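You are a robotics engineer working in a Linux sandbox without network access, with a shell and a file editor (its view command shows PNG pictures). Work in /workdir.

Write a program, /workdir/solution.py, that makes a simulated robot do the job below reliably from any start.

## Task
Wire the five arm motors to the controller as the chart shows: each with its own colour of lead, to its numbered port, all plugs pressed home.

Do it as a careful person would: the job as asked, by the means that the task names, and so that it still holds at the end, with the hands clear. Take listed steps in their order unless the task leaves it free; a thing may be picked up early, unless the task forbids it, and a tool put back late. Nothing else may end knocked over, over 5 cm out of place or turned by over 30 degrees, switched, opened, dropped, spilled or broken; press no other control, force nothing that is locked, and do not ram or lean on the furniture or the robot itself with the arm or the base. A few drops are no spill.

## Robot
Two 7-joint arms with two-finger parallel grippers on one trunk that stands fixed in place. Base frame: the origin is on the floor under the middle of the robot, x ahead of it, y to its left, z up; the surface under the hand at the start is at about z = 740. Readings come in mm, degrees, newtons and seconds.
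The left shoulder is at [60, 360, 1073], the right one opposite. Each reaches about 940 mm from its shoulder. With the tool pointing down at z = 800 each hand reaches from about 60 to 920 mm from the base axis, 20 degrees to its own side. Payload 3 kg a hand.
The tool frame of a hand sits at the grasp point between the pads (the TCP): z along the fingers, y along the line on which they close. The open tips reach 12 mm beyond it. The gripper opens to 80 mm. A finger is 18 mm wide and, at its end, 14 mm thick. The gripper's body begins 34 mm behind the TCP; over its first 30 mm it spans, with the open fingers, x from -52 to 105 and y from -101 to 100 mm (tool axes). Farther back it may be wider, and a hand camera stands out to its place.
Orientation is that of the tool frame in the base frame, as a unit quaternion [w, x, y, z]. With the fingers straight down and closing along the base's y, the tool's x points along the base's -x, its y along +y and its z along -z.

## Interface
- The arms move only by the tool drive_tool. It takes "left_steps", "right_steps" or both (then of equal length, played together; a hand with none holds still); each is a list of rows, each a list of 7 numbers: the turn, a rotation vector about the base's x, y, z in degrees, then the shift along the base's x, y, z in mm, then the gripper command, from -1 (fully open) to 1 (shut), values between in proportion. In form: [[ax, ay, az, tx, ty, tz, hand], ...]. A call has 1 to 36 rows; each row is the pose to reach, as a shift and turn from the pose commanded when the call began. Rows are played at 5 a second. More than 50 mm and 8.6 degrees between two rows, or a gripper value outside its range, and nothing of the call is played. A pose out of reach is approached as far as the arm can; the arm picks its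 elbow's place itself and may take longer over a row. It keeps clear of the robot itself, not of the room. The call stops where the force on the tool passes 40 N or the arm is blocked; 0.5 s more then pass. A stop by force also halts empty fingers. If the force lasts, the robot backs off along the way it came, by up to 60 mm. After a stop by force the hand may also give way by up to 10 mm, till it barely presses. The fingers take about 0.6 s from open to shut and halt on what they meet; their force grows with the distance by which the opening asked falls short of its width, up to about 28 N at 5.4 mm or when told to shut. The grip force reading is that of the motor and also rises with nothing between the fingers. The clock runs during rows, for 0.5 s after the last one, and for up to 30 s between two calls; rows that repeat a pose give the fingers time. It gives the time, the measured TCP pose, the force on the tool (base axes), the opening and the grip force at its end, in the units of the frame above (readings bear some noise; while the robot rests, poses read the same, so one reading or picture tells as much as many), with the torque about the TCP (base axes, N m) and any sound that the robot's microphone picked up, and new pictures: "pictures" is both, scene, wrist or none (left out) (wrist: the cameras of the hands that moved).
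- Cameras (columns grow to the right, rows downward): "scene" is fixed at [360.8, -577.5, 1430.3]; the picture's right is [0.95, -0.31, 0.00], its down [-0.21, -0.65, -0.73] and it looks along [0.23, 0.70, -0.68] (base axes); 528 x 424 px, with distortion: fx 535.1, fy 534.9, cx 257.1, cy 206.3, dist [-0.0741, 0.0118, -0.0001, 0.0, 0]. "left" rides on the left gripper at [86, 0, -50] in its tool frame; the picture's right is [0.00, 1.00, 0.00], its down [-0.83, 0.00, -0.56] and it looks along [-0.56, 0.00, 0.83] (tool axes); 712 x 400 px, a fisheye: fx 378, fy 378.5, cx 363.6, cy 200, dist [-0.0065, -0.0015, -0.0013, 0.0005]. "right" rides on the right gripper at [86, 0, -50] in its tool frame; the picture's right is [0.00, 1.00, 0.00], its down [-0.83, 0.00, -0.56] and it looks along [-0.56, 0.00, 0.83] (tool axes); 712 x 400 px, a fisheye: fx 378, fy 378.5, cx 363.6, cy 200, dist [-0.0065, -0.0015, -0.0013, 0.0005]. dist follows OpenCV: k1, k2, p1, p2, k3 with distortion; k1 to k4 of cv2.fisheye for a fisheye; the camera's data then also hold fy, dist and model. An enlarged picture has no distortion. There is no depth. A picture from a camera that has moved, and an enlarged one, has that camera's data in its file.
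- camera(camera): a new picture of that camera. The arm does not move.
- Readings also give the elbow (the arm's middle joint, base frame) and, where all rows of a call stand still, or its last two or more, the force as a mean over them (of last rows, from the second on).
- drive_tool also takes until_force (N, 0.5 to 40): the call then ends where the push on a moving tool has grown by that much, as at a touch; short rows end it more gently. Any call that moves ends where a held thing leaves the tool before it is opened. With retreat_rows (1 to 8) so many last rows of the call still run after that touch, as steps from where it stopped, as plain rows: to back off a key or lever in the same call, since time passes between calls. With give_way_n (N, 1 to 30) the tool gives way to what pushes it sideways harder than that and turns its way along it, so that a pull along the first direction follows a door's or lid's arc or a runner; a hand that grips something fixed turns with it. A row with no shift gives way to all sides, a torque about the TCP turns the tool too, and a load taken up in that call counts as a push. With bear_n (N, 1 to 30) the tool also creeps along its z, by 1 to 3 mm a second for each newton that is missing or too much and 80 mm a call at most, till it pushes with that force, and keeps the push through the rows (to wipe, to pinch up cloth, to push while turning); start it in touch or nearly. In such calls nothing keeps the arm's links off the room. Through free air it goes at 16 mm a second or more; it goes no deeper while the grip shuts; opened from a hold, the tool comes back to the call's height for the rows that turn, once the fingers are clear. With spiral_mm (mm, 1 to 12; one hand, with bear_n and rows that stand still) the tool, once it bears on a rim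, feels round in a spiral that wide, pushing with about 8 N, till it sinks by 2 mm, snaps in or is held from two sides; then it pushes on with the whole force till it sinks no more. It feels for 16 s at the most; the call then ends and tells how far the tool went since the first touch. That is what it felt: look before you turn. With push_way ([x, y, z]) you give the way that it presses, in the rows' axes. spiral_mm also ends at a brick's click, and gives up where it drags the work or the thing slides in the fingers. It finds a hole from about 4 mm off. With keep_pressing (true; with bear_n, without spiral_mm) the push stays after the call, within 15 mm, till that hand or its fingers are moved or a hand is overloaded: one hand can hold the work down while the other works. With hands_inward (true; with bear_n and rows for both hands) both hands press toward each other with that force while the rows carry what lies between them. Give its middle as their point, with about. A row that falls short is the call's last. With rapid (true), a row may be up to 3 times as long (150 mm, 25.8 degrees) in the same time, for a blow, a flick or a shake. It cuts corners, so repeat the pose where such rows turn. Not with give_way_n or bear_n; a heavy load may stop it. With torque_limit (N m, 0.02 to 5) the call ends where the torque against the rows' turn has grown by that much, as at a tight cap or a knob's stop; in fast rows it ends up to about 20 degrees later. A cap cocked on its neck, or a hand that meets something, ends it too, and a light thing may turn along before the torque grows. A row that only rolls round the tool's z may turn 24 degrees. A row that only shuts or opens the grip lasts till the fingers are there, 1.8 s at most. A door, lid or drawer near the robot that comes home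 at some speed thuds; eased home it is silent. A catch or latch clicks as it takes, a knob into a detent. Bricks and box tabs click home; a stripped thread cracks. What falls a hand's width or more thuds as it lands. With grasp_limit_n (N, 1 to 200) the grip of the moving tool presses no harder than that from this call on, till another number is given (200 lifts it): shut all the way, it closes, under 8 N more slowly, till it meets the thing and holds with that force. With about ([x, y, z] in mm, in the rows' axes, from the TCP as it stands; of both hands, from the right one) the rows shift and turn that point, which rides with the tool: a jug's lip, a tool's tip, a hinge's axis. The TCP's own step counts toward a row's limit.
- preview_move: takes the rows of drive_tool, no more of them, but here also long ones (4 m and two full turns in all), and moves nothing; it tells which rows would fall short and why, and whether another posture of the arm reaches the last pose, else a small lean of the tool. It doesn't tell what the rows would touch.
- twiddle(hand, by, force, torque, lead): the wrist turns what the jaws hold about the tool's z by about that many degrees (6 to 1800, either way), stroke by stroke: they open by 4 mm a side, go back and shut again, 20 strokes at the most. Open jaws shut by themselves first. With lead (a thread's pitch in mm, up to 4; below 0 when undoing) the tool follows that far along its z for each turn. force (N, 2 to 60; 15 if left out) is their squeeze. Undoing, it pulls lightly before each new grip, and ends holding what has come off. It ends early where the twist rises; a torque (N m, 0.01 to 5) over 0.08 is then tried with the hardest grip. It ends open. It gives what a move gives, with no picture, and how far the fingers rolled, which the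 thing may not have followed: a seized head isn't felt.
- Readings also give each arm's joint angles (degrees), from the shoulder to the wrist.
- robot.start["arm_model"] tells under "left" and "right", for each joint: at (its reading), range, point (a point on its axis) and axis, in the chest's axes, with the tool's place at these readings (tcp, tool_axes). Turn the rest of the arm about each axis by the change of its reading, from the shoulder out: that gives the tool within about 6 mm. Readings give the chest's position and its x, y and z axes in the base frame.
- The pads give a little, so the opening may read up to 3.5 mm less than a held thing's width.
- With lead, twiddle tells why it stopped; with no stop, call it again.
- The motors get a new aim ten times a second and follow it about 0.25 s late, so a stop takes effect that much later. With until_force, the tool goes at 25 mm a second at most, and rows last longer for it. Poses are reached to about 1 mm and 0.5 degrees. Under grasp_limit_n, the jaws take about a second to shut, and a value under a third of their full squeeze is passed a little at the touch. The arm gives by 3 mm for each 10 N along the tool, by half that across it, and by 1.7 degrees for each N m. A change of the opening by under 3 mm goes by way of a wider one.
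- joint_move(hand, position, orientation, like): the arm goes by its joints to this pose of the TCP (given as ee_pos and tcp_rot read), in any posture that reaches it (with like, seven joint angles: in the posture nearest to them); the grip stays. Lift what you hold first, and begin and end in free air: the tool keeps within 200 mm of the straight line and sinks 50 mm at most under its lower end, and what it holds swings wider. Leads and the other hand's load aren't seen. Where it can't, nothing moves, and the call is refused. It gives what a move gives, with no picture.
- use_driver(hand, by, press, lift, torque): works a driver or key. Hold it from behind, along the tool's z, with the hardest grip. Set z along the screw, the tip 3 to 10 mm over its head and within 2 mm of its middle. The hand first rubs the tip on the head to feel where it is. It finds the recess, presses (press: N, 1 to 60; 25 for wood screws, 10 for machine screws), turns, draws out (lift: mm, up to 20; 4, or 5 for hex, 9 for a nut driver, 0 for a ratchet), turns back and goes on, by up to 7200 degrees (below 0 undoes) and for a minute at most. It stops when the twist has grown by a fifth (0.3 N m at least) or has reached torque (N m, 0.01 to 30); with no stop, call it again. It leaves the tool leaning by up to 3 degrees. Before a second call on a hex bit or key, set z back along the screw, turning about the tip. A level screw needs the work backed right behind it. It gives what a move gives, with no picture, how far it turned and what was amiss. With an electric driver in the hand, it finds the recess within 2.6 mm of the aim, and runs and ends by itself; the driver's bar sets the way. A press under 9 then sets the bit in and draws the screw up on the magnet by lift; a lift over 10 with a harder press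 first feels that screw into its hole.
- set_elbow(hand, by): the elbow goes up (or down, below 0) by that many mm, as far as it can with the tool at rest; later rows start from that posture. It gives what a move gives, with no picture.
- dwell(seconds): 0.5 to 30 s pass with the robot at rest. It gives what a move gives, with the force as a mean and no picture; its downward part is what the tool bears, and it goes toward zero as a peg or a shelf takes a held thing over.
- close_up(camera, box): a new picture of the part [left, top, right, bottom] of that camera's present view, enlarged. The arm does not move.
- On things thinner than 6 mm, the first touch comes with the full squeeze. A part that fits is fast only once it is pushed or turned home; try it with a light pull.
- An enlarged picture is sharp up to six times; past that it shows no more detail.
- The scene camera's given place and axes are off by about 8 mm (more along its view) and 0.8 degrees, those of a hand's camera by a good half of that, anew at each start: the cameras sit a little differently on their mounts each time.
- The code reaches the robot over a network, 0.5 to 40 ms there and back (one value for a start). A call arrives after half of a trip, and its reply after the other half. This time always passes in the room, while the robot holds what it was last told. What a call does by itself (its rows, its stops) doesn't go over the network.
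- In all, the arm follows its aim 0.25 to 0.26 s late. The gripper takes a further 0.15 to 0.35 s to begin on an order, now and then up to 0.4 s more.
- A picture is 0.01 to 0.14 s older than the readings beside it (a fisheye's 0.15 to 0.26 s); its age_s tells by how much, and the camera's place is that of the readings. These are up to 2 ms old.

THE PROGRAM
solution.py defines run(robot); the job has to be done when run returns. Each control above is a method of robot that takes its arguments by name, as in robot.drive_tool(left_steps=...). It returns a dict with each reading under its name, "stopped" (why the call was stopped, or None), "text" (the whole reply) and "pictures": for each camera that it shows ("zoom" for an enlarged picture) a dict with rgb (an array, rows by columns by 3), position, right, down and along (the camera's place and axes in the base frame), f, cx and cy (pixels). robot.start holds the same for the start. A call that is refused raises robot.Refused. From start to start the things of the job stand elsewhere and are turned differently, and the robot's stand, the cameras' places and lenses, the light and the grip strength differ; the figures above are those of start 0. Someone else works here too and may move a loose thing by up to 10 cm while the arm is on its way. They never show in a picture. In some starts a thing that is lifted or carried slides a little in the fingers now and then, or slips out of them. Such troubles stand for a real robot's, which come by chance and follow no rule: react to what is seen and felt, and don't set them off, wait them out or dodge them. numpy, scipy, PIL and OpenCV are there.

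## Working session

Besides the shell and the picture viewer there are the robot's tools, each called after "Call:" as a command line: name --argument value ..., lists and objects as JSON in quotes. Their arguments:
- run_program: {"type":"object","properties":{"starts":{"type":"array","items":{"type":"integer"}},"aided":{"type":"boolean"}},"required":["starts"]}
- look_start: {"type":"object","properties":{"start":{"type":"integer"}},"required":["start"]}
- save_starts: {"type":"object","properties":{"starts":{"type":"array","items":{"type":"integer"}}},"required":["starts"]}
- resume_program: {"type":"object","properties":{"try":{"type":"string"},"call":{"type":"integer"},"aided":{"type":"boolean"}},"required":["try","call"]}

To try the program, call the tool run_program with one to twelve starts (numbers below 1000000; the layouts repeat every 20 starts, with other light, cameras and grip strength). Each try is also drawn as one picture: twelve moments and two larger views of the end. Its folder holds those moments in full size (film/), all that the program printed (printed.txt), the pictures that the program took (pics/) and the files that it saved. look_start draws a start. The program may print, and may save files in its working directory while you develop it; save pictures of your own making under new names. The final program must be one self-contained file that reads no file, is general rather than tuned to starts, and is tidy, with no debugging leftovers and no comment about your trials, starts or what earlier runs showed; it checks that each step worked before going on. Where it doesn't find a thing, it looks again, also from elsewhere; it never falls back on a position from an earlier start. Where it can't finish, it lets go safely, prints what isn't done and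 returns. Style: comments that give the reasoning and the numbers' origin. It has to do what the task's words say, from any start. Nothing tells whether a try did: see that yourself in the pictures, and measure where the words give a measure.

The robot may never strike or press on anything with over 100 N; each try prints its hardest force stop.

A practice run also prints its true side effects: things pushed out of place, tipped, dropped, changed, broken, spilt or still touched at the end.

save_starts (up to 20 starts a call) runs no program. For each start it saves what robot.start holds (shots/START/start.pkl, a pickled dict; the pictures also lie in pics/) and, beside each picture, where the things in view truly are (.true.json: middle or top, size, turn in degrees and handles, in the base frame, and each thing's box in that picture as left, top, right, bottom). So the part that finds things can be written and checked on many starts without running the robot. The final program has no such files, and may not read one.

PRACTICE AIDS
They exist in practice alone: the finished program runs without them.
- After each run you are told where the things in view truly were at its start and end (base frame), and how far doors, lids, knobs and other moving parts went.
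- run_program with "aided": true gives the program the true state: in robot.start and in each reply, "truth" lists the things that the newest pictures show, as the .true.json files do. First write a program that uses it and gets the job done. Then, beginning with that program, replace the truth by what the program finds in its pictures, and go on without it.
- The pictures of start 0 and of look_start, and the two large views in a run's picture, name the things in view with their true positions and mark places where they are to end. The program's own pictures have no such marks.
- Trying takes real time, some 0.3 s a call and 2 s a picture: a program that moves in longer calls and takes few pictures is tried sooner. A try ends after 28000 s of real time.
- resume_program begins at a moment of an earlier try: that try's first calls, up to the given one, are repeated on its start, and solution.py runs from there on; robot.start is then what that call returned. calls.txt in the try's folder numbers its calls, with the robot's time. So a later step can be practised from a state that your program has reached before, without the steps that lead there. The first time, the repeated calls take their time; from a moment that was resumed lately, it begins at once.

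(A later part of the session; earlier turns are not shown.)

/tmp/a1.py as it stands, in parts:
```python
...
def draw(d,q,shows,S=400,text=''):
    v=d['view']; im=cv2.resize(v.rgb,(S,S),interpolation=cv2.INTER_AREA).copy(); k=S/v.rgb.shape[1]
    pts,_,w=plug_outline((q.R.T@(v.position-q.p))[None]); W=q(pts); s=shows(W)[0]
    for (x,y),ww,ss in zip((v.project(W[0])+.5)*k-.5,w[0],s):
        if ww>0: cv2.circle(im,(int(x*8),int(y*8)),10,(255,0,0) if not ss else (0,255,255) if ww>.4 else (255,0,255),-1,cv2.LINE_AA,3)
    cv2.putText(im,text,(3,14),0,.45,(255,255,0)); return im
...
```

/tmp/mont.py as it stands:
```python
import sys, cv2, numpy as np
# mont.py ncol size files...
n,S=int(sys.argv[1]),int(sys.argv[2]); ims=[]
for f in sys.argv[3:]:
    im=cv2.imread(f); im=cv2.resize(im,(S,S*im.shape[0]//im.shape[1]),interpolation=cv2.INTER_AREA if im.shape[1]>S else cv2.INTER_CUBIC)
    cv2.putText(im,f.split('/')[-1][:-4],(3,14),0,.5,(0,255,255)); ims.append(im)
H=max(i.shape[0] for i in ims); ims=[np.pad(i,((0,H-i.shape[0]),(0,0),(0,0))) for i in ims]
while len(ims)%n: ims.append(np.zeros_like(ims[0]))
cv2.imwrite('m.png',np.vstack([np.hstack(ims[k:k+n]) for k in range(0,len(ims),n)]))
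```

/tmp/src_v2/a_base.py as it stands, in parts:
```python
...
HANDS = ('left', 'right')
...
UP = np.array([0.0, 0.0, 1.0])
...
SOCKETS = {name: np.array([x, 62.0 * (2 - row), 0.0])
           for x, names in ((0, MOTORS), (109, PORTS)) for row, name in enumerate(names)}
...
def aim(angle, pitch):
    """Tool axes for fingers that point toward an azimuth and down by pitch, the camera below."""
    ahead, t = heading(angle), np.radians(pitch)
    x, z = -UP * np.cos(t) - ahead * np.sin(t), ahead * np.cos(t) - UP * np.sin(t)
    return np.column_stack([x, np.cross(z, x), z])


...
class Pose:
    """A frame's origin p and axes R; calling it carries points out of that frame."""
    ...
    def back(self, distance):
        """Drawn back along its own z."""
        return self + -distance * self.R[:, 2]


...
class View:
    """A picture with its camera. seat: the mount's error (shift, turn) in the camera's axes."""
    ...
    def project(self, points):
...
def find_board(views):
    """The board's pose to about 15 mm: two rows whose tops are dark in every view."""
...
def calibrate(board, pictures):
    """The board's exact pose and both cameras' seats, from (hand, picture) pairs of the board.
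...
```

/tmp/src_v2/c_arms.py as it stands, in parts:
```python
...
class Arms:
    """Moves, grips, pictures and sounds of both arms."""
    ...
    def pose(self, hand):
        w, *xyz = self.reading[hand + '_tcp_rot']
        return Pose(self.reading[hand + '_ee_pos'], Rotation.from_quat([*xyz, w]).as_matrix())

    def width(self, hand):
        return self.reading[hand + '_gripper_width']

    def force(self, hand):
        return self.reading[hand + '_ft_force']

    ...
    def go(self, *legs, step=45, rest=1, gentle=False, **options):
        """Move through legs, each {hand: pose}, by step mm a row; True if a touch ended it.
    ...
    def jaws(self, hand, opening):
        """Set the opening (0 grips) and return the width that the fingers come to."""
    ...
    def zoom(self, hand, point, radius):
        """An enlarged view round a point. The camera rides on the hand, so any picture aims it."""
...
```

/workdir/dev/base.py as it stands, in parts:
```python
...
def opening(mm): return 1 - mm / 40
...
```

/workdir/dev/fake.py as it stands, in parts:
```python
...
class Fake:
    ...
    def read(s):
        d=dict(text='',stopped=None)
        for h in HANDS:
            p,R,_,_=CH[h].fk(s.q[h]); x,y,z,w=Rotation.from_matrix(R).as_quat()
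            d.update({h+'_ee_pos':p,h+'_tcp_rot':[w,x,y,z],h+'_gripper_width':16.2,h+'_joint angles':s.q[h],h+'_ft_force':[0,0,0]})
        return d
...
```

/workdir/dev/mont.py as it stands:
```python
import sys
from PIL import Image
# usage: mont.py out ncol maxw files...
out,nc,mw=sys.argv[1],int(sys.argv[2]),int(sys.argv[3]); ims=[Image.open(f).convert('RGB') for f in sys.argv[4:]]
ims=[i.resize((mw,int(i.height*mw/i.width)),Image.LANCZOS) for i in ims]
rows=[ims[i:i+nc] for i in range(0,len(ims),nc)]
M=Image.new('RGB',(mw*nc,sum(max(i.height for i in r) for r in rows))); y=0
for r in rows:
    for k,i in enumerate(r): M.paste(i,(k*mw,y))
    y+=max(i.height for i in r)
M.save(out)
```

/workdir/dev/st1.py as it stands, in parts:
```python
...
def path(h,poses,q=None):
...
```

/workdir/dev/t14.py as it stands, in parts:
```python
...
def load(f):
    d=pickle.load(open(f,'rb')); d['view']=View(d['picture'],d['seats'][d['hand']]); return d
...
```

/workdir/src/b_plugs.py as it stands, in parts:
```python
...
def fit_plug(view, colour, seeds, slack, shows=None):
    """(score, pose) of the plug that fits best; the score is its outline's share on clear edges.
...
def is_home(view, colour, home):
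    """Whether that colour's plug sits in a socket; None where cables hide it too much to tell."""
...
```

View /workdir/m.png

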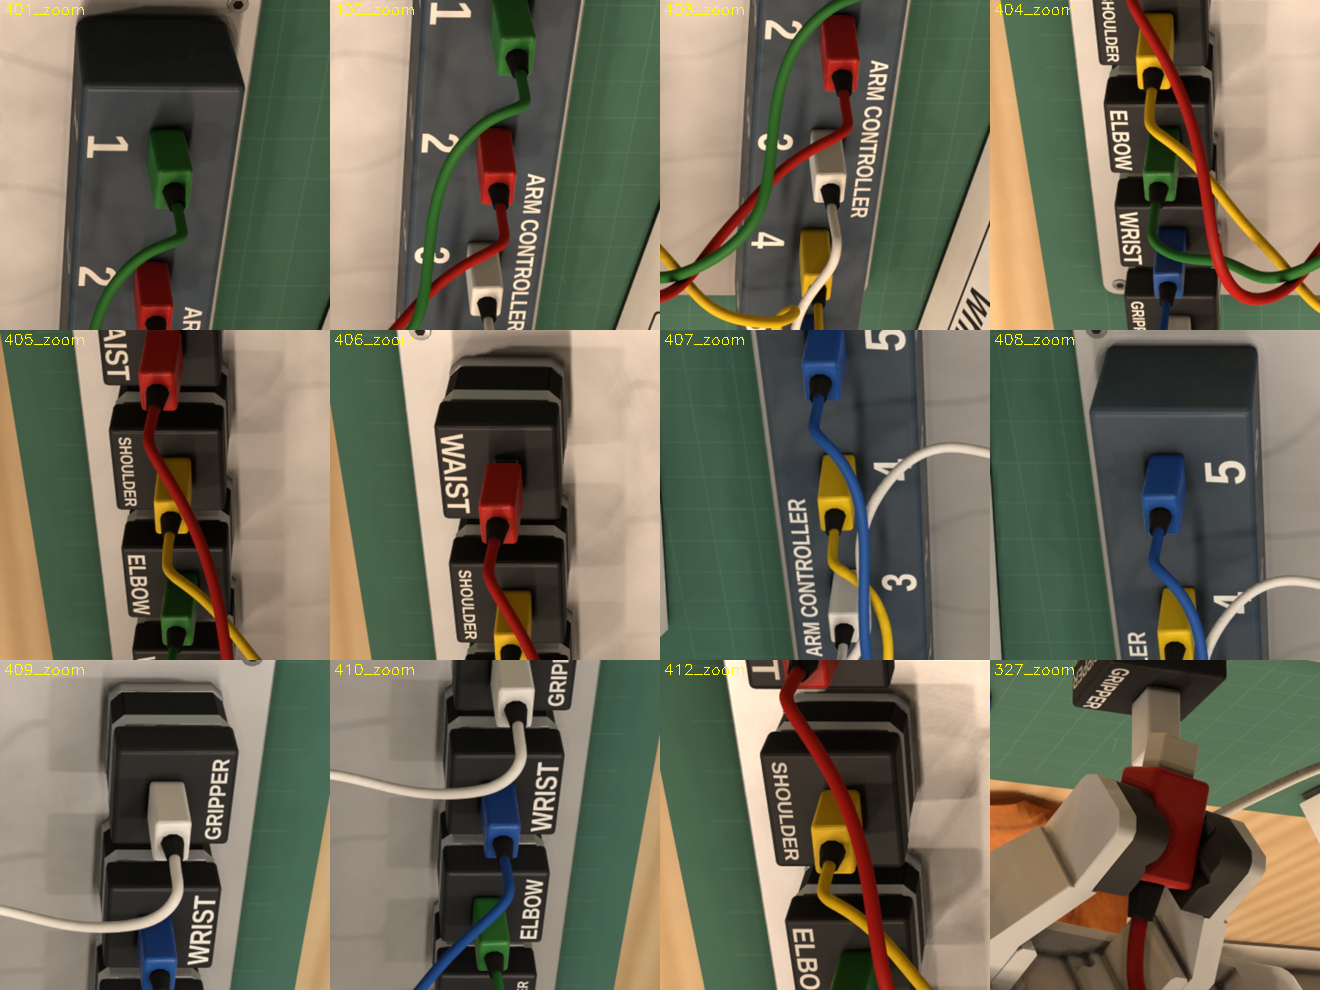

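```bash
cd /workdir && cat src/a_base.py src/b_plugs.py src/c_arms.py src/d_job.py > solution.py && cat >> solution.py <<'EOF'

np.set_printoptions(precision=1, suppress=True)
def run(robot):
    print('START', robot.start['text'][:1500])
    def truth(tag):
        r = robot.camera(camera='scene')
        print(tag, [(t['name'], t['centre'], t.get('tilt')) for t in r['truth'] if t['name'] == 'red plug'])
    pics = {h: robot.camera(camera=h)['pictures'][h] for h in HANDS}
    robot.start = dict(robot.start, pictures=pics)
    truth('after push')
    arms = Arms(robot)
    hand = min(HANDS, key=lambda h: arms.pose(h).p[2])
    arms.opening[hand] = 0; arms.shut.add(hand)
    def say(tag):
        print(tag, hand, arms.pose(hand).p, arms.force(hand), arms.width(hand), arms.sounds, [l for l in arms.reading['text'].splitlines() if l.startswith(('heard', 'stop'))]); truth('   ')
        arms.zoom(hand, arms.pose(hand)([0, 0, 10]), 45)
    say('pushed')
    arms.go({hand: arms.pose(hand) + 0.2 * arms.force(hand)[2] * UP}, rest=0); say('unloaded')
    arms.jaws(hand, 30); say('released')
    away = arms.pose(hand).back(60)
    arms.go({hand: away}, {hand: Pose(away.p + 130 * UP, aim(0, 75))}); say('away')
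EOF
```

```text
(no output)
```

Call:
resume_program --try "036_start201" --call 288 --aided true

```text
start 201: the program ran to its end; ended at 623 s after 14 calls; force stops 7, the hardest at 56 N; side effects: none; picture: runs/037_start201/film.png
truly, at the start (base frame, mm): red motor lead middle [627.0, 295.0, 743.0]; red plug middle [640.0, 212.0, 746.0], turned 24.0 degrees; red plug middle [680.0, 229.0, 746.0], turned 24.0 degrees; yellow motor lead middle [640.0, -285.0, 743.0]; yellow plug middle [658.0, -202.0, 746.0], turned -28.0 degrees; yellow plug middle [697.0, -222.0, 746.0], turned -28.0 degrees; green motor lead middle [545.0, 248.0, 743.0]; green plug middle [483.0, 190.0, 746.0], turned -31.0 degrees; green plug middle [521.0, 167.0, 746.0], turned -31.0 degrees; blue motor lead middle [525.0, -267.0, 743.0]; blue plug middle [478.0, -196.0, 746.0], turned 19.0 degrees; blue plug middle [519.0, -182.0, 746.0], turned 19.0 degrees; white motor lead middle [763.0, 297.0, 743.0]; white plug middle [729.0, 219.0, 746.0], turned -9.0 degrees; white plug middle [772.0, 213.0, 746.0], turned -9.0 degrees; wiring chart middle [860.0, -144.0, 873.0], turned -96.0 degrees
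truly, at the end (base frame, mm): red motor lead middle [448.0, 183.0, 761.0]; red plug middle [471.0, 107.0, 751.0], turned 94.0 degrees; red plug middle [490.0, 116.0, 749.0], turned -60.0 degrees; yellow motor lead middle [610.0, -62.0, 822.0]; yellow plug middle [571.0, 27.0, 799.0], turned -58.0 degrees; yellow plug middle [690.0, -72.0, 798.0], turned 90.0 degrees; green motor lead middle [555.0, -89.0, 805.0]; green plug middle [583.0, -103.0, 759.0], turned 106.0 degrees; green plug middle [542.0, -30.0, 752.0], turned 141.0 degrees; blue motor lead middle [525.0, -267.0, 743.0]; blue plug middle [478.0, -196.0, 746.0], turned 19.0 degrees; blue plug middle [519.0, -182.0, 746.0], turned 19.0 degrees; white motor lead middle [763.0, 297.0, 743.0]; white plug middle [729.0, 219.0, 746.0], turned -9.0 degrees; white plug middle [772.0, 213.0, 746.0], turned -9.0 degrees; wiring chart middle [860.0, -144.0, 873.0], turned -96.0 degrees
START time_s: 618.1
left_ee_pos: [508.4, 198.2, 1080.1]
left_tcp_rot: [0.18, 0.507, 0.836, -0.106]
left_ft_force: [-0.4, -0.1, -0.2]
left_moment: [-0.04, 0.03, 0.0]
left_gripper_width: 29.9
left_grasp_force: 0.1
left_joint angles: [63.9, -29.2, -46.7, 144.7, -7.0, 38.5, -39.9]
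left_elbow: [68.2, 485.2, 1377.8]
right_ee_pos: [617.1, 62.5, 819.8]
right_tcp_rot: [0.298, -0.339, 0.871, 0.195]
right_ft_force: [0.5, -0.8, -0.2]
right_moment: [0.03, -0.01, 0.01]
right_gripper_width: 0.1
right_grasp_force: 25.7
right_joint angles: [-105.2, -50.2, 140.3, 103.6, 115.7, 29.5, -91.4]
right_elbow: [182.2, -101.2, 1221.0]
right joints allow a turn about the tool's z of: [220.0, -140.0]
chest position: [0.1, -0.1, 1073.2]
chest axes: [[1.0, 0.0, 0.0], [0.0, 1.0, 0.0], [0.0, 0.0, 1.0]]
hardest press of base, trunk or arm so far: 52 N
stops so far: 9, the hardest at 56 N
after push [('red plug', [471.0, 107.0, 751.0], 71), ('red plug', [490.0, 116.0, 749.0], 90)]
pushed right [617.1  62.5 819.8] [0.5, -0.8, -0.2] 0.1 [] ['stops so far: 9, the hardest at 56 N']
    [('red plug', [471.0, 107.0, 751.0], 71), ('red plug', [490.0, 116.0, 749.0], 90)]
unloaded right [617.   62.5 819.8] [0.5, 0.2, 0.1] 0.1 [] ['stops so far: 9, the hardest at 56 N']
    [('red plug', [471.0, 107.0, 751.0], 71), ('red plug', [490.0, 116.0, 749.0], 90)]
released right [617.   62.5 819.8] [-0.5, 0.5, -0.2] 29.9 [] ['stops so far: 9, the hardest at 56 N']
    [('red plug', [471.0, 107.0, 751.0], 71), ('red plug', [490.0, 116.0, 749.0], 90)]
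away right [594.6  28.8 993.7] [-0.1, -0.1, 0.6] 29.9 [] ['stops so far: 9, the hardest at 56 N']
    [('red plug', [471.0, 107.0, 751.0], 71), ('red plug', [490.0, 116.0, 749.0], 90)]
```

```bash
cd /workdir && export OMP_NUM_THREADS=1 OPENBLAS_NUM_THREADS=1 && cp final_v1.py solution.py && ls runs/036_start201/pics | grep png | head -14 | tr '\n' ' '; cat > dev/recon.py <<'EOF'
"""rebuild the calibration of a final-build try from its saved pictures"""
import glob, json, os, pickle, sys
for f in ('src/a_base.py','src/b_plugs.py','src/c_arms.py','src/d_job.py','dev/draw.py'): exec(open(f).read())
np.set_printoptions(precision=2, suppress=True, linewidth=200)
def pic(f):
    d=json.load(open(f[:-4]+'.json')); d['rgb']=cv2.imread(f)[...,::-1].copy(); return d
def recon(run):
    fs=sorted(f for f in glob.glob(f'runs/{run}/pics/*.png') if not os.path.basename(f).startswith('000'))
    cache=f'runs/{run}/recon.pkl'
    if os.path.exists(cache):
        p,R,seats=pickle.load(open(cache,'rb')); return Pose(p,R),seats,fs
    board=find_board([View(pic(f)) for f in fs[:2]])
    zs=[f for f in fs if 'zoom' in f][:6]
    board,seats=calibrate(board,[(HANDS[k%2],pic(f)) for k,f in enumerate(zs)])
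    pickle.dump((board.p,board.R,seats),open(cache,'wb'))
    return board,seats,fs
EOF
cat > /tmp/i1.py <<'EOF'
exec(open('dev/recon.py').read())
COL={'WAIST':'red','2':'red','SHOULDER':'yellow','4':'yellow','ELBOW':'green','1':'green','WRIST':'blue','5':'blue','GRIPPER':'white','3':'white'}
for run in sys.argv[1:]:
    board,seats,fs=recon(run); print(run,board.p)
    for f in fs[-16:]:
        if 'zoom' not in f: continue
        P=pic(f)
        if P['position'][2]<1100: continue
        hand='left' if P['position'][1]>board.p[1] else 'right'
        v=View(P,seats[hand]); c=np.array(v.rgb.shape[1::-1])/2
        name=min(SOCKETS,key=lambda n:np.linalg.norm(v.project(board(SOCKETS[n]+[0,0,12]))-c))
        home=board@Pose(SOCKETS[name],aim(0,90))
        score, plug = fit_plug(v, COL[name], [home.back(proud) for proud in (0, 3.5, 7)],[1, 1, 4, 2, 2, 2], lambda points: points[..., 2] > home.p[2] + 0.5)
        print('  ',f[-12:],hand,name.ljust(8),'%.2f'%score,plug.p-home.p,is_home(v,COL[name],home))
EOF
python3 /tmp/i1.py 036_start201 036_start202 036_start210
```

```text
000_left.png 000_right.png 000_scene.png 001_left.png 002_right.png 004_zoom.png 005_zoom.png 008_zoom.png 009_left.png 010_zoom.png 011_right.png 013_zoom.png 014_zoom.png 019_left.png 036_start201 [581.08  -8.88 789.86]
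   380_zoom.png left GRIPPER  0.00 [0. 0. 0.] None
   401_zoom.png left 1        0.48 [0.72 0.1  0.36] True
   402_zoom.png left 2        0.40 [ 0.55  0.07 -0.33] True
   403_zoom.png left 3        0.49 [ 0.79  0.15 -1.16] True
   404_zoom.png left ELBOW    0.50 [ 0.3  -0.04 -0.16] True
   405_zoom.png left SHOULDER 0.57 [0.62 0.11 0.16] None
   406_zoom.png left WAIST    0.61 [ 0.38 -0.06  3.39] True
   407_zoom.png right 4        0.43 [-0.52 -0.08  0.37] True
   408_zoom.png right 5        0.59 [-0.16 -0.16  0.4 ] True
   409_zoom.png right GRIPPER  0.66 [-0.3  -0.25  0.2 ] True
   410_zoom.png right WRIST    0.53 [-0.3  -0.01 -0.01] True
   412_zoom.png left SHOULDER 0.49 [ 0.52 -0.19 -0.37] True
036_start202 [581.47  39.45 790.19]
   369_zoom.png left 5        0.00 [0. 0. 0.] None
   372_zoom.png right 5        0.00 [0. 0. 0.] None
   396_zoom.png left 1        0.52 [ 0.22 -0.02 -0.21] True
   397_zoom.png left 2        0.52 [-0.05 -0.06 -0.16] True
   398_zoom.png left 3        0.57 [ 0.02 -0.03  0.02] True
   399_zoom.png left ELBOW    0.45 [-0.28  0.16  0.08] True
   400_zoom.png left SHOULDER 0.55 [-0.16  0.19  0.06] True
   401_zoom.png left WAIST    0.63 [-0.26  0.32 -0.22] True
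   402_zoom.png right 4        0.51 [-0.02  0.04 -0.15] True
   403_zoom.png right 5        0.59 [0.25 0.01 0.42] True
   404_zoom.png right GRIPPER  0.65 [-0.01 -0.17  0.35] True
   405_zoom.png right WRIST    0.66 [-0.09 -0.   -0.26] True
036_start210 [581.49 -60.02 789.84]
   481_zoom.png left 1        0.28 [-0.51  0.01  1.95] None
   482_zoom.png left 2        0.45 [ 0.72  0.17 -1.02] True
   483_zoom.png left 3        0.44 [ 0.47  0.08 -0.25] True
   484_zoom.png left ELBOW    0.39 [ 0.91 -0.06 -1.35] None
   485_zoom.png left SHOULDER 0.50 [ 0.13 -0.04 -0.29] None
   486_zoom.png left WAIST    0.49 [ 0.34 -0.07 -0.79] True
   487_zoom.png right 4        0.45 [-0.45  0.13  0.17] True
   488_zoom.png right 5        0.54 [-0.19  0.1   0.06] True
   489_zoom.png right ELBOW    0.41 [ 0.28 -0.04  1.72] True
   490_zoom.png right GRIPPER  0.65 [-0.44 -0.04 -0.19] True
   491_zoom.png right WRIST    0.58 [-0.4  -0.04 -0.22] True
   493_zoom.png left 1        0.38 [-0.23  0.57  3.81] None
   494_zoom.png left SHOULDER 0.56 [-0.05 -0.01 -0.19] None
   495_zoom.png right 1        0.42 [-0.45  0.09  0.28] True
   496_zoom.png right SHOULDER 0.50 [ 0.07 -0.19  0.51] True
```

```bash
cd /workdir && for r in runs/03[2345]_*; do echo "== $r"; grep -A4 -E "'until_force': 17" $r/log.txt | grep -v "^--" | sed -E "s/ q\[[^]]*\]//g; s/ e-?[0-9]+//g; s/ +/ /g; s/\[ /[/g; s/'//g; s/, /,/g" | cut -c1-200 | awk '/until_force: 17/{ if (buf ~ /asked|bear_n/) print buf; buf=$0; next} {buf=buf "\n" $0} END{ if (buf ~ /asked|bear_n/) print buf}'; done 2>&1 | head -120; echo; grep -h -A3 -E "'until_force': 17" runs/034_start103/log.txt | sed -E "s/ q\[[^]]*\]//g; s/ e-?[0-9]+//g; s/ +/ /g; s/\[ /[/g; s/'//g; s/, /,/g" | cut -c1-160 | head -30
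```

```text
== runs/032_start64
 #140 t320.1 n14 {until_force: 17} l [587.7,-72.3,809.6] F[-1.8,0.7,0.5] w16.7
 NOTE #140 [heard: snap,"stopped in row 13 (left hand): the force on the tool changed by as much as was asked; the commanded pose now lies on the rows line,as far along as the tool got"]
 #141 t320.8 n1 l [587.7,-72.3,809.6] F[-2.6,1.2,1.7] w16.7
 #142 t321.9 n1 l [588.8,-72.2,809.7] F[-0.2,0.3,0.3] w30.7
 #143 t324.3 n9 l [553.0,-74.5,988.2] F[0.9,0.2,0.6] w30.7
== runs/032_start71
 #132 t303.6 n14 {until_force: 17} r [740.2,-133.3,814.8] F[-4.3,0.4,0.3] w15.8
 NOTE #132 [heard: snap,"stopped in row 13 (right hand): the force on the tool changed by as much as was asked; the commanded pose now lies on the rows line,as far along as the tool got"]
 #133 t304.3 n1 r [740.1,-133.2,814.8] F[-4.5,-1.6,1.6] w15.8
 #134 t305.9 n1 r [740.1,-133.2,814.9] F[-0.4,0.5,0.2] w30.0
STEP #134 t305.9 blue {left: slant,right: None} [GRIPPER,5,3] 03:42:40
== runs/033_start86
 #129 t288.0 n14 {until_force: 17} r [584.4,-59.9,809.7] F[-1.0,0.5,0.7] w16.5
 NOTE #129 [heard: snap,"stopped in row 14 (right hand): the force on the tool changed by as much as was asked; the commanded pose now lies on the rows line,as far along as the tool got"]
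 #130 t288.8 n1 r [584.4,-59.9,809.7] F[0.0,0.4,0.4] w16.5
 #131 t289.9 n1 r [584.5,-60.0,809.7] F[0.5,0.3,-0.2] w29.5
 #132 t292.5 n10 r [545.0,-60.3,984.3] F[-0.1,0.0,0.8] w29.5
 #190 t455.8 n14 {until_force: 17} r [692.1,-59.8,813.3] F[-0.3,-0.8,-0.2] w16.2
 NOTE #190 [heard: snap,"stopped in row 14 (right hand): the force on the tool changed by as much as was asked; the commanded pose now lies on the rows line,as far along as the tool got"]
 #191 t456.5 n1 r [692.1,-59.8,813.3] F[0.2,0.4,-0.2] w16.2
 #192 t457.6 n1 r [692.1,-59.8,813.3] F[0.6,0.3,-0.5] w30.3
STEP #192 t457.6 white {left: slant,right: None} [4,1,3,ELBOW,SHOULDER] 04:15:41
 #314 t734.2 n14 {until_force: 17} l [581.8,-122.0,810.3] F[-1.0,1.1,-0.2] w16.5
 NOTE #314 [heard: snap,"stopped in row 14 (left hand): the force on the tool changed by as much as was asked; the commanded pose now lies on the rows line,as far along as the tool got"]
 #315 t734.9 n1 l [581.8,-122.0,810.3] F[0.2,0.2,-1.0] w16.5
 #316 t735.9 n1 l [581.8,-122.0,810.3] F[-0.5,0.6,-0.3] w30.3
 #317 t738.2 n9 l [542.7,-121.7,985.9] F[-0.3,-0.3,0.5] w30.5
== runs/033_start99
 #86 t180.8 n14 {until_force: 17} r [580.7,102.6,810.1] F[-0.8,0.2,1.0] w16.1
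 NOTE #86 [heard: snap,"stopped in row 14 (right hand): the force on the tool changed by as much as was asked; the commanded pose now lies on the rows line,as far along as the tool got"]
 #87 t181.5 n1 r [580.6,102.6,810.1] F[-0.2,1.0,-0.3] w16.1
 #88 t182.6 n1 r [580.6,102.6,810.1] F[0.5,0.1,-0.4] w30.6
 #89 t185.2 n10 r [535.9,101.9,979.6] F[-0.1,0.4,-0.5] w30.6
 #150 t329.4 n14 {until_force: 17} r [582.0,40.1,808.7] F[0.2,0.1,0.2] w16.3
 NOTE #150 [heard: snap,"stopped in row 13 (right hand): the force on the tool changed by as much as was asked; the commanded pose now lies on the rows line,as far along as the tool got"]
 #151 t330.1 n1 r [582.0,40.2,808.7] F[1.1,2.7,-0.1] w16.3
 #152 t331.2 n1 r [581.7,39.1,808.7] F[-0.2,0.1,0.4] w30.4
 #153 t333.7 n10 r [537.4,37.5,980.7] F[0.4,-0.8,-0.2] w30.4
 #211 t472.5 n14 {until_force: 17} r [581.9,-83.6,810.2] F[0.8,0.0,0.5] w16.4
 NOTE #211 [heard: snap,"stopped in row 14 (right hand): the force on the tool changed by as much as was asked; the commanded pose now lies on the rows line,as far along as the tool got"]
 #212 t473.2 n1 r [581.9,-83.6,810.2] F[-0.3,0.6,-0.1] w16.4
 #213 t474.3 n1 r [581.9,-83.5,810.2] F[0.0,1.2,0.7] w30.3
 #214 t476.9 n10 r [539.1,-83.6,980.4] F[-0.2,1.0,0.6] w30.3
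 #261 t573.5 n14 {until_force: 17} l [688.8,101.4,820.1] F[0.1,0.7,1.6] w16.1
 NOTE #261 ["stopped in row 11 (left hand): the force on the tool changed by as much as was asked; the commanded pose now lies on the rows line,as far along as the tool got"]
 #262 t577.6 n2 {bear_n: 18,spiral_mm: 5,push_way: [0,0,-1]} l [688.8,102.1,813.4] F[0.0,0.7,1.5] w16.1
 NOTE #262 [the left tool went since the first touch: [0.0,1.0,-6.6],heard: snap,stopped in row 2 (left hand): it sank and bears again,or is held from two sides; the commanded pose is now the measured
 #263 t578.4 n1 l [688.8,102.1,813.4] F[1.8,-0.3,-1.8] w16.1
== runs/034_start103
 #66 t116.6 n14 {until_force: 17} r [741.2,-121.6,814.4] F[-0.8,0.8,0.9] w16.2
 NOTE #66 [heard: snap,"stopped in row 12 (right hand): the force on the tool changed by as much as was asked; the commanded pose now lies on the rows line,as far along as the tool got"]
 #67 t117.3 n1 r [741.1,-121.6,814.5] F[2.9,-0.5,-0.6] w16.2
 #68 t118.4 n1 r [740.4,-121.4,814.3] F[-0.1,0.5,0.0] w30.0
STEP #68 t118.4 yellow {left: slant,right: None} [4] 04:34:03
 #75 t133.9 n14 {until_force: 17} l [636.0,1.5,810.0] F[-0.4,0.9,0.2] w16.5
 NOTE #75 [heard: snap,"stopped in row 14 (left hand): the force on the tool changed by as much as was asked; the commanded pose now lies on the rows line,as far along as the tool got"]
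 #76 t134.6 n1 l [636.0,1.5,810.0] F[0.7,0.6,-0.5] w16.5
 #77 t135.7 n1 l [636.0,1.4,810.0] F[0.4,0.3,0.1] w29.8
 #78 t138.0 n9 l [596.5,0.1,985.7] F[0.1,-0.4,0.0] w29.8
 #137 t268.7 n14 {until_force: 17} r [632.5,-60.2,810.0] F[0.2,0.0,0.3] w16.3
 NOTE #137 [heard: snap,"stopped in row 14 (right hand): the force on the tool changed by as much as was asked; the commanded pose now lies on the rows line,as far along as the tool got"]
 #138 t269.4 n1 r [632.5,-60.2,810.0] F[0.6,0.7,-0.4] w16.3
 #139 t270.5 n1 r [632.5,-60.2,810.0] F[0.9,-0.3,0.3] w30.3
 #140 t273.4 n11 r [584.1,-60.2,975.1] F[0.1,0.6,-0.3] w30.3
 #213 t439.1 n14 {until_force: 17} l [628.8,-184.3,816.5] F[-0.6,1.7,1.5] w16.2
 NOTE #213 ["stopped in row 11 (left hand): the force on the tool changed by as much as was asked; the commanded pose now lies on the rows line,as far along as the tool got"]
 #214 t444.6 n2 {bear_n: 18,spiral_mm: 5,push_way: [0,0,-1]} l [628.6,-184.2,810.2] F[0.4,1.1,1.0] w16.2
 NOTE #214 [the left tool went since the first touch: [-0.2,0.5,-6.3],heard: snap,stopped in row 2 (left hand): it sank and bears again,or is held from two sides; the commanded pose is now the measure
 #215 t445.3 n1 l [628.6,-184.2,810.2] F[0.7,0.7,0.7] w16.2
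 #316 t678.2 n14 {until_force: 17} r [739.6,-183.9,814.3] F[0.0,0.8,1.0] w16.2
 NOTE #316 [heard: snap,"stopped in row 14 (right hand): the force on the tool changed by as much as was asked; the commanded pose now lies on the rows line,as far along as the tool got"]
 #317 t678.9 n1 r [739.6,-183.9,814.3] F[0.7,-0.1,0.7] w16.2
 #318 t680.0 n1 r [739.7,-184.1,813.5] F[-0.6,-0.3,-0.3] w30.4
STEP #318 t680.0 blue {left: slant,right: None} [1,SHOULDER,4,2,ELBOW,3,5,GRIPPER,WAIST] 04:58:36
== runs/034_start105
 #93 t195.4 n14 {until_force: 17} r [583.6,101.8,808.3] F[0.4,0.3,0.0] w16.4
 NOTE #93 [heard: snap,"stopped in row 14 (right hand): the force on the tool changed by as much as was asked; the commanded pose now lies on the rows line,as far along as the tool got"]
 #94 t196.2 n1 r [583.6,101.8,808.3] F[-0.5,0.1,-0.5] w16.4
 #95 t197.3 n1 r [583.6,101.8,808.3] F[0.4,0.0,0.2] w30.4
 #96 t199.9 n10 r [542.7,100.6,979.3] F[-0.1,0.0,-0.6] w30.4
 #140 t300.1 n14 {until_force: 17} l [692.6,163.5,812.1] F[1.5,2.1,0.6] w16.5
 NOTE #140 [heard: snap,"stopped in row 13 (left hand): the force on the tool changed by as much as was asked; the commanded pose now lies on the rows line,as far along as the tool got"]
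 #141 t300.9 n1 l [692.6,163.6,812.1] F[2.4,4.0,0.5] w16.5
 #142 t302.4 n1 l [692.6,163.5,812.1] F[1.1,-0.5,0.2] w30.2
STEP #142 t302.4 green {left: None,right: slant} [1,4,SHOULDER] 04:42:18
 #216 t464.1 n14 {until_force: 17} r [581.9,-84.5,809.9] F[-0.9,2.0,0.4] w16.3
 NOTE #216 [heard: snap,"stopped in row 12 (right hand): the force on the tool changed by as much as was asked; the commanded pose now lies on the rows line,as far along as the tool got"]
 #217 t464.9 n1 r [581.9,-84.5,809.9] F[-3.8,2.9,2.4] w16.3
 #218 t466.4 n1 r [581.8,-84.6,809.8] F[-0.1,-0.3,-0.5] w30.5
 #219 t469.0 n10 r [539.8,-86.6,982.3] F[0.4,-0.3,0.2] w30.5
 #326 t718.6 n14 {until_force: 17} r [690.7,-84.2,813.9] F[1.4,2.5,-1.1] w16.1
 NOTE #326 [heard: snap,"stopped in row 12 (right hand): the force on the tool changed by as much as was asked; the commanded pose now lies on the rows line,as far along as the tool got"]
 #327 t719.4 n1 r [690.7,-84.2,813.9] F[1.9,2.5,0.3] w16.1
 #328 t720.5 n1 r [690.4,-85.4,814.0] F[0.4,-0.4,-0.1] w30.2
STEP #328 t720.5 blue {left: slant,right: None} [GRIPPER,3,2,ELBOW,1,4,WAIST,5,SHOULDER] 04:59:32
== runs/034_start108
 #329 t693.5 n14 {until_force: 17} r [743.0,-184.2,822.0] F[0.7,1.0,1.4] w16.3
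 NOTE #329 ["stopped in row 10 (right hand): the force on the tool changed by as much as was asked; the commanded pose now lies on the rows line,as far along as the tool got"]
 #330 t698.3 n2 {bear_n: 18,spiral_mm: 5,push_way: [0,0,-1]} r [740.2,-183.8,814.1] F[-0.5,0.5,2.1] w16.3
 NOTE #330 [the right tool went since the first touch: [-2.6,-0.1,-7.7],heard: snap,stopped in row 2 (right hand): it sank and bears again,or is held from two sides; the commanded pose is now the meas
 #331 t699.0 n1 r [740.2,-183.8,814.1] F[0.5,0.4,-0.2] w16.3
== runs/034_start109
 #220 t447.4 n14 {until_force: 17} r [582.3,-84.3,809.2] F[0.7,-0.9,0.4] w16.7
 NOTE #220 [heard: snap,"stopped in row 14 (right hand): the force on the tool changed by as much as was asked; the commanded pose now lies on the rows line,as far along as the tool got"]
 #221 t448.1 n1 r [582.3,-84.3,809.2] F[0.3,0.2,0.7] w16.7
 #222 t449.2 n1 r [582.3,-84.4,809.2] F[0.5,1.1,-0.8] w29.6
 #223 t452.7 n10 r [542.5,-85.2,984.1] F[0.0,0.1,-0.1] w29.6
== runs/035_start101
 #94 t195.9 n14 {until_force: 17} l [584.1,52.5,810.3] F[0.6,0.4,1.1] w16.5
 NOTE #94 [heard: snap,"stopped in row 13 (left hand): the force on the tool changed by as much as was asked; the commanded pose now lies on the rows line,as far along as the tool got"]
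 #95 t196.6 n1 l [584.1,52.5,810.3] F[-0.3,0.5,0.2] w16.5
 #96 t197.7 n1 l [584.5,53.0,810.4] F[0.3,-0.4,0.3] w30.1
 #97 t200.3 n10 l [544.3,53.5,985.1] F[-0.6,-0.8,0.9] w30.1
 #173 t373.4 n14 {until_force: 17} r [583.5,-9.7,809.0] F[0.2,0.6,0.2] w16.6
 NOTE #173 [heard: snap,"stopped in row 14 (right hand): the force on the tool changed by as much as was asked; the commanded pose now lies on the rows line,as far along as the tool got"]
 #174 t374.1 n1 r [583.5,-9.7,809.0] F[-0.2,0.2,0.1] w16.6
 #175 t375.2 n1 r [583.5,-9.7,809.0] F[0.9,0.5,-0.1] w30.4
 #176 t377.8 n10 r [540.9,-10.9,980.5] F[-0.2,0.7,-0.6] w30.4
 #564 t1312.9 n14 {until_force: 17} r [693.4,-132.3,821.4] F[-0.8,-0.6,0.6] w15.9

 #66 t116.6 n14 {until_force: 17} r [741.2,-121.6,814.4] F[-0.8,0.8,0.9] w16.2
 NOTE #66 [heard: snap,"stopped in row 12 (right hand): the force on the tool changed by as much as was asked; the commanded pose now lies on the rows line,as f
 #67 t117.3 n1 r [741.1,-121.6,814.5] F[2.9,-0.5,-0.6] w16.2
 #68 t118.4 n1 r [740.4,-121.4,814.3] F[-0.1,0.5,0.0] w30.0
--
 #75 t133.9 n14 {until_force: 17} l [636.0,1.5,810.0] F[-0.4,0.9,0.2] w16.5
 NOTE #75 [heard: snap,"stopped in row 14 (left hand): the force on the tool changed by as much as was asked; the commanded pose now lies on the rows line,as fa
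 #76 t134.6 n1 l [636.0,1.5,810.0] F[0.7,0.6,-0.5] w16.5
 #77 t135.7 n1 l [636.0,1.4,810.0] F[0.4,0.3,0.1] w29.8
--
 #128 t249.2 n14 {until_force: 17} l [740.2,63.7,812.8] F[-3.1,0.6,11.9] w16.3
 NOTE #128 [heard: snap]
 #129 t249.9 n1 l [740.1,63.7,812.8] F[2.1,-0.4,2.8] w16.3
 #130 t251.0 n1 l [739.6,63.9,811.2] F[0.2,0.7,-0.6] w30.2
--
 #137 t268.7 n14 {until_force: 17} r [632.5,-60.2,810.0] F[0.2,0.0,0.3] w16.3
 NOTE #137 [heard: snap,"stopped in row 14 (right hand): the force on the tool changed by as much as was asked; the commanded pose now lies on the rows line,as 
 #138 t269.4 n1 r [632.5,-60.2,810.0] F[0.6,0.7,-0.4] w16.3
 #139 t270.5 n1 r [632.5,-60.2,810.0] F[0.9,-0.3,0.3] w30.3
--
 #203 t420.9 n14 {until_force: 17} r [739.7,-59.9,814.2] F[-5.8,-1.4,13.6] w16.1
 NOTE #203 [heard: snap]
 #204 t421.6 n1 r [739.6,-60.0,814.2] F[-0.8,1.2,3.4] w16.1
 #205 t423.0 n1 r [739.4,-60.9,812.6] F[0.2,0.4,-0.1] w30.3
--
 #213 t439.1 n14 {until_force: 17} l [628.8,-184.3,816.5] F[-0.6,1.7,1.5] w16.2
 NOTE #213 ["stopped in row 11 (left hand): the force on the tool changed by as much as was asked; the commanded pose now lies on the rows line,as far along as 
 #214 t444.6 n2 {bear_n: 18,spiral_mm: 5,push_way: [0,0,-1]} l [628.6,-184.2,810.2] F[0.4,1.1,1.0] w16.2
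 NOTE #214 [the left tool went since the first touch: [-0.2,0.5,-6.3],heard: snap,stopped in row 2 (left hand): it sank and bears again,or is held from two side
--
```

View /workdir/runs/036_start210/film.png

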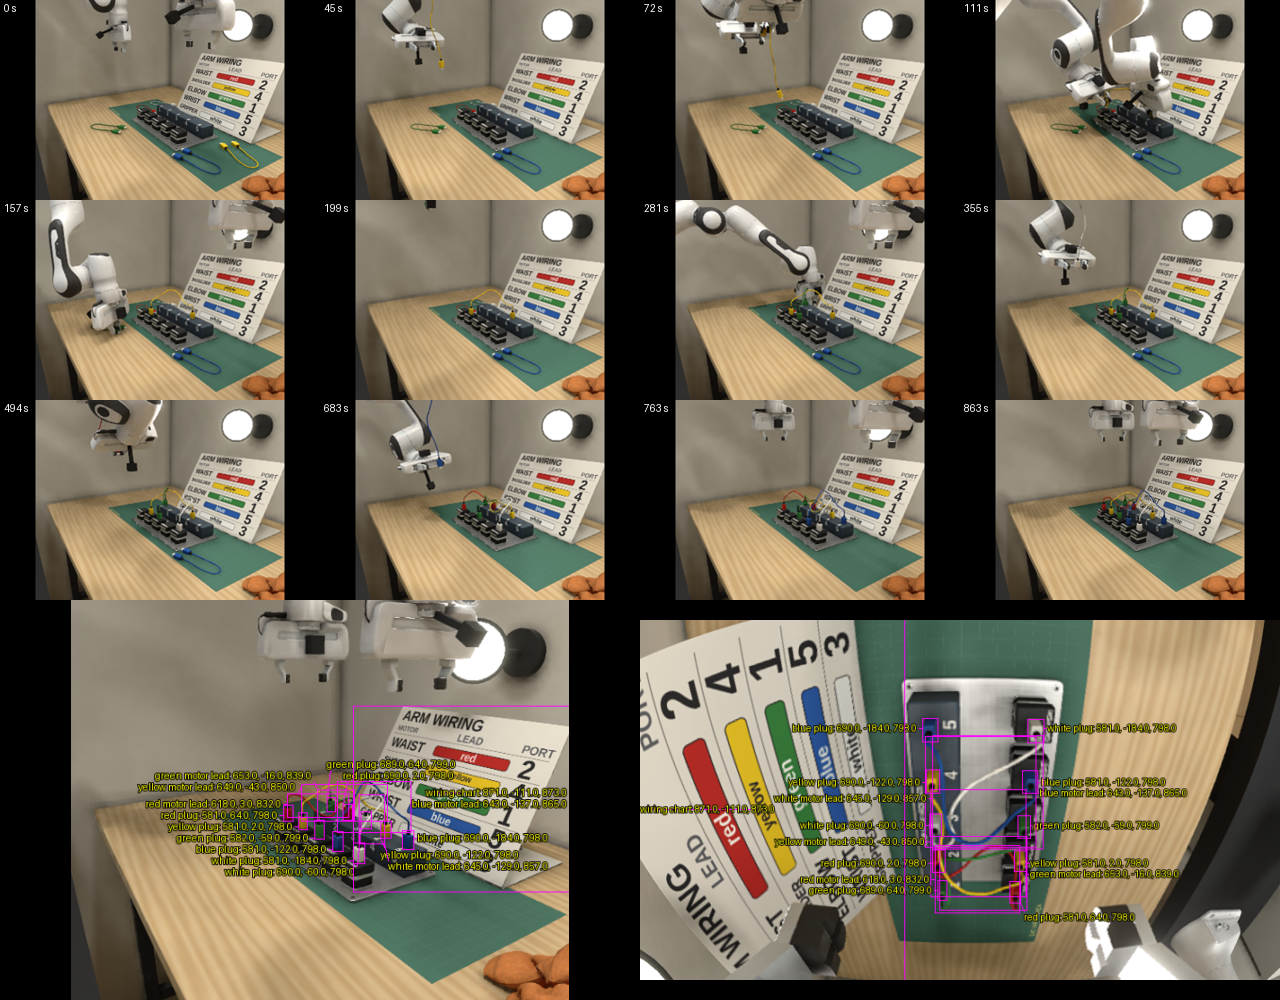

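```bash
cd /workdir && cat runs/036_start210/printed.txt; awk '{printf "%s:%s%s ", $1, $2, ($4=="drive_tool"?"":($4=="close_up"?"z":($4=="camera"?"c":"J")))}' runs/036_start210/calls.txt | fold -w 220; echo; ls runs/036_start210/pics | grep png | tr '\n' ' ' | sed 's/.png//g; s/_zoom/z/g'
```

```text
red lead: a plug slipped from the fingers
red lead: a plug slipped from the fingers
yellow lead: stopped in row 19 (left hand): the arm was blocked (forearm on something outside); the commanded pose is now the measured one
Done: SHOULDER by the yellow lead to port 4
Done: ELBOW by the green lead to port 1
Done: GRIPPER by the white lead to port 3
Done: WAIST by the red lead to port 2
Done: WRIST by the blue lead to port 5
1:0.1c 2:0.1c 3:3.4 4:3.5z 5:3.5z 6:5.8 7:5.8z 8:5.9c 9:5.9z 10:5.9c 11:10.0 12:10.1z 13:10.1z 14:17.3 15:19.4J 16:19.4c 17:20.4c 18:24.3 19:24.3c 20:28.6 21:30.8 22:31.9 23:39.0 24:39.0z 25:42.0z 26:45.2z 27:51.7 28:51.
7z 29:54.2 30:54.3z 31:58.2 32:59.3 33:62.0 34:63.1 35:63.1z 36:65.7 37:67.5 38:68.2 39:69.3 40:70.4 41:72.1 42:76.3 43:76.3z 44:79.3z 45:87.3 46:87.3z 47:89.9 48:89.9z 49:93.3 50:93.3z 51:97.0 52:98.5 53:98.5z 54:103.0 
55:103.0z 56:103.3z 57:105.5 58:107.0 59:107.8 60:111.1 61:111.8 62:112.9 63:117.3 64:117.3z 65:117.5z 66:123.7 67:125.3 68:126.0 69:126.7 70:127.7 71:128.4 72:131.7 73:132.4 74:134.0 75:136.5 76:140.4 77:143.2J 78:143.2
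c 79:144.5c 80:149.0 81:149.0c 82:152.5 83:153.2 84:155.3 85:156.0 86:157.1 87:163.7 88:163.7z 89:167.5z 90:174.7 91:174.7z 92:178.7 93:179.8 94:182.6 95:183.7 96:183.7z 97:186.2 98:188.1 99:189.4 100:190.8 101:192.5 102
:196.6 103:196.6z 104:199.4z 105:208.0 106:208.0z 107:210.7 108:210.7z 109:214.7 110:216.0 111:216.1z 112:220.5 113:220.5z 114:220.8z 115:223.1 116:224.6 117:225.3 118:226.1 119:226.8 120:227.5 121:230.8 122:231.5 123:23
3.0 124:237.4 125:237.4z 126:237.6z 127:245.0 128:246.5 129:247.2 130:248.1 131:251.5 132:252.2 133:253.3 134:256.0 135:260.2 136:263.1J 137:263.2c 138:266.7c 139:272.7 140:272.7c 141:277.5 142:279.6 143:280.8 144:288.1 
145:288.1z 146:295.4 147:295.4z 148:299.1 149:299.1z 150:303.0 151:303.7 152:304.4 153:305.9 154:310.1 155:311.2 156:315.1 157:316.5J 158:316.5z 159:328.5z 160:331.7z 161:334.2z 162:337.5z 163:342.9 164:342.9z 165:348.4 
166:348.4z 167:351.0 168:351.1z 169:355.4 170:356.9 171:359.2 172:360.3 173:360.3z 174:362.8 175:364.6 176:365.7 177:366.8 178:368.5 179:372.6 180:372.6z 181:376.8z 182:386.8 183:386.8z 184:390.7 185:390.7z 186:393.4 187
:393.5z 188:397.3 189:398.1 190:399.4 191:399.4z 192:403.9 193:403.9z 194:404.1z 195:406.5 196:408.0 197:408.7 198:409.4 199:412.7 200:413.5 201:414.4 202:418.7 203:418.7z 204:419.0z 205:425.1 206:426.8 207:427.5 208:428
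.4 209:429.1 210:429.8 211:430.6 212:433.9 213:434.6 214:435.7 215:438.2 216:442.4 217:445.1J 218:445.1c 219:446.9c 220:450.7 221:450.7c 222:454.9 223:455.8 224:456.5 225:458.6 226:459.4 227:460.5 228:467.6 229:467.6z 23
0:472.6z 231:475.9z 232:482.9 233:482.9z 234:486.5 235:486.5z 236:490.4 237:491.5 238:494.2 239:495.5 240:495.5z 241:498.0 242:499.8 243:500.5 244:501.2 245:502.5 246:503.8 247:505.6 248:509.7 249:509.7z 250:513.0z 251:5
20.6 252:520.6z 253:523.2 254:523.2z 255:527.1 256:528.4 257:528.5z 258:533.0 259:533.0z 260:533.2z 261:535.5 262:536.6 263:540.7 264:547.5 265:547.5z 266:552.4z 267:557.7 268:557.8z 269:561.8 270:563.1 271:563.2z 272:56
6.8 273:570.1J 274:571.4 275:575.4 276:581.5 277:581.5z 278:584.7z 279:588.0z 280:595.1 281:595.1z 282:597.7 283:597.7z 284:601.5 285:602.8 286:602.8z 287:607.5 288:607.5z 289:607.7z 290:609.9 291:611.4 292:612.2 293:615
.5 294:616.2 295:617.3 296:621.6 297:621.7z 298:621.9z 299:627.1 300:628.6 301:629.4 302:630.1 303:630.8 304:631.5 305:632.2 306:635.7 307:636.4 308:637.5 309:640.0 310:644.2 311:647.1J 312:647.1c 313:649.0c 314:654.2 31
5:654.2c 316:658.3 317:660.5 318:661.6 319:668.3 320:668.3z 321:671.4z 322:674.4z 323:680.9 324:680.9z 325:683.5 326:683.5z 327:687.3 328:688.4 329:691.1 330:692.2 331:692.2z 332:694.7 333:696.6 334:697.4 335:698.5 336:6
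99.8 337:701.5 338:705.6 339:705.6z 340:708.7z 341:716.1 342:716.1z 343:718.7 344:718.7z 345:722.5 346:723.6 347:723.6z 348:728.3 349:728.3z 350:728.5z 351:730.8 352:731.5 353:732.2 354:732.9 355:736.2 356:737.0 357:738.
1 358:742.4 359:742.4z 360:742.7z 361:749.0 362:750.5 363:751.2 364:754.5 365:755.2 366:756.3 367:758.9 368:763.0 369:763.0z 370:763.1z 371:763.2z 372:763.3z 373:763.4z 374:763.5z 375:763.6z 376:763.7z 377:763.8z 378:763
.9z 379:764.1z 380:764.2z 381:766.2 382:766.2z 383:766.4z 384:766.5z 385:766.6z 386:771.9 387:773.9 388:775.0 389:778.1 390:783.2 391:784.1 392:786.6J 393:787.7 394:790.0 395:795.3 396:795.3z 397:798.6z 398:806.5 399:806
.5z 400:809.2 401:809.2z 402:812.9 403:814.2 404:814.2z 405:821.5 406:821.5z 407:821.8z 408:824.0 409:825.5 410:828.9 411:829.6 412:831.1 413:835.6 414:835.6z 415:835.9z 416:841.4 417:842.9 418:843.6 419:844.4 420:845.2 
421:845.9 422:846.6 423:847.3 424:850.6 425:851.4 426:852.8 427:855.3 428:859.4 429:859.4z 430:859.5z 431:859.6z 432:859.8z 433:859.9z 434:860.0z 435:860.1z 436:860.2z 437:860.3z 438:860.4z 439:860.5z 440:862.5 441:862.5
z 442:862.6z 443:862.7z 444:862.8z 
000_left 000_right 000_scene 001_left 002_right 004z 005z 008z 009_left 010z 011_right 013z 014z 018_left 019_right 022_right 029z 030z 031z 035z 037z 043z 053z 054z 058z 060z 063z 067z 069z 070z 081z 082z 098_left 099_right 102_left 110z 111z 114z 120z 128z 129z 132z 135z 138z 140z 141z 154z 155z 167_left 168_right 171_left 177z 179z 182z 192z 193z 194z 195z 197z 199z 201z 203z 209z 216z 217z 220z 222z 224z 229z 231z 232z 242z 243z 258_left 259_right 261_left 270z 271z 272z 274z 276z 282z 291z 292z 295z 297z 300z 302z 303z 308z 309z 312z 315z 322z 323z 324z 326z 328z 331z 333z 334z 343z 344z 359_left 360_right 362_right 367z 368z 369z 371z 374z 379z 387z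 388z 390z 392z 396z 398z 399z 408z 409z 419z 420z 421z 422z 423z 424z 425z 426z 427z 428z 429z 430z 432z 433z 434z 435z 446z 447z 450z 452z 455z 457z 458z 465z 466z 481z 482z 483z 484z 485z 486z 487z 488z 489z 490z 491z 493z 494z 495z 496z 
```

```bash
cd /workdir && P=runs/036_start210/pics; python3 /tmp/mont.py 5 270 $P/{419,420,421,422,423,424,425,426,427,428,429,430,432,433,434,435}_zoom.png $P/{303,308,309,312}_zoom.png
```

```text
(no output)
```

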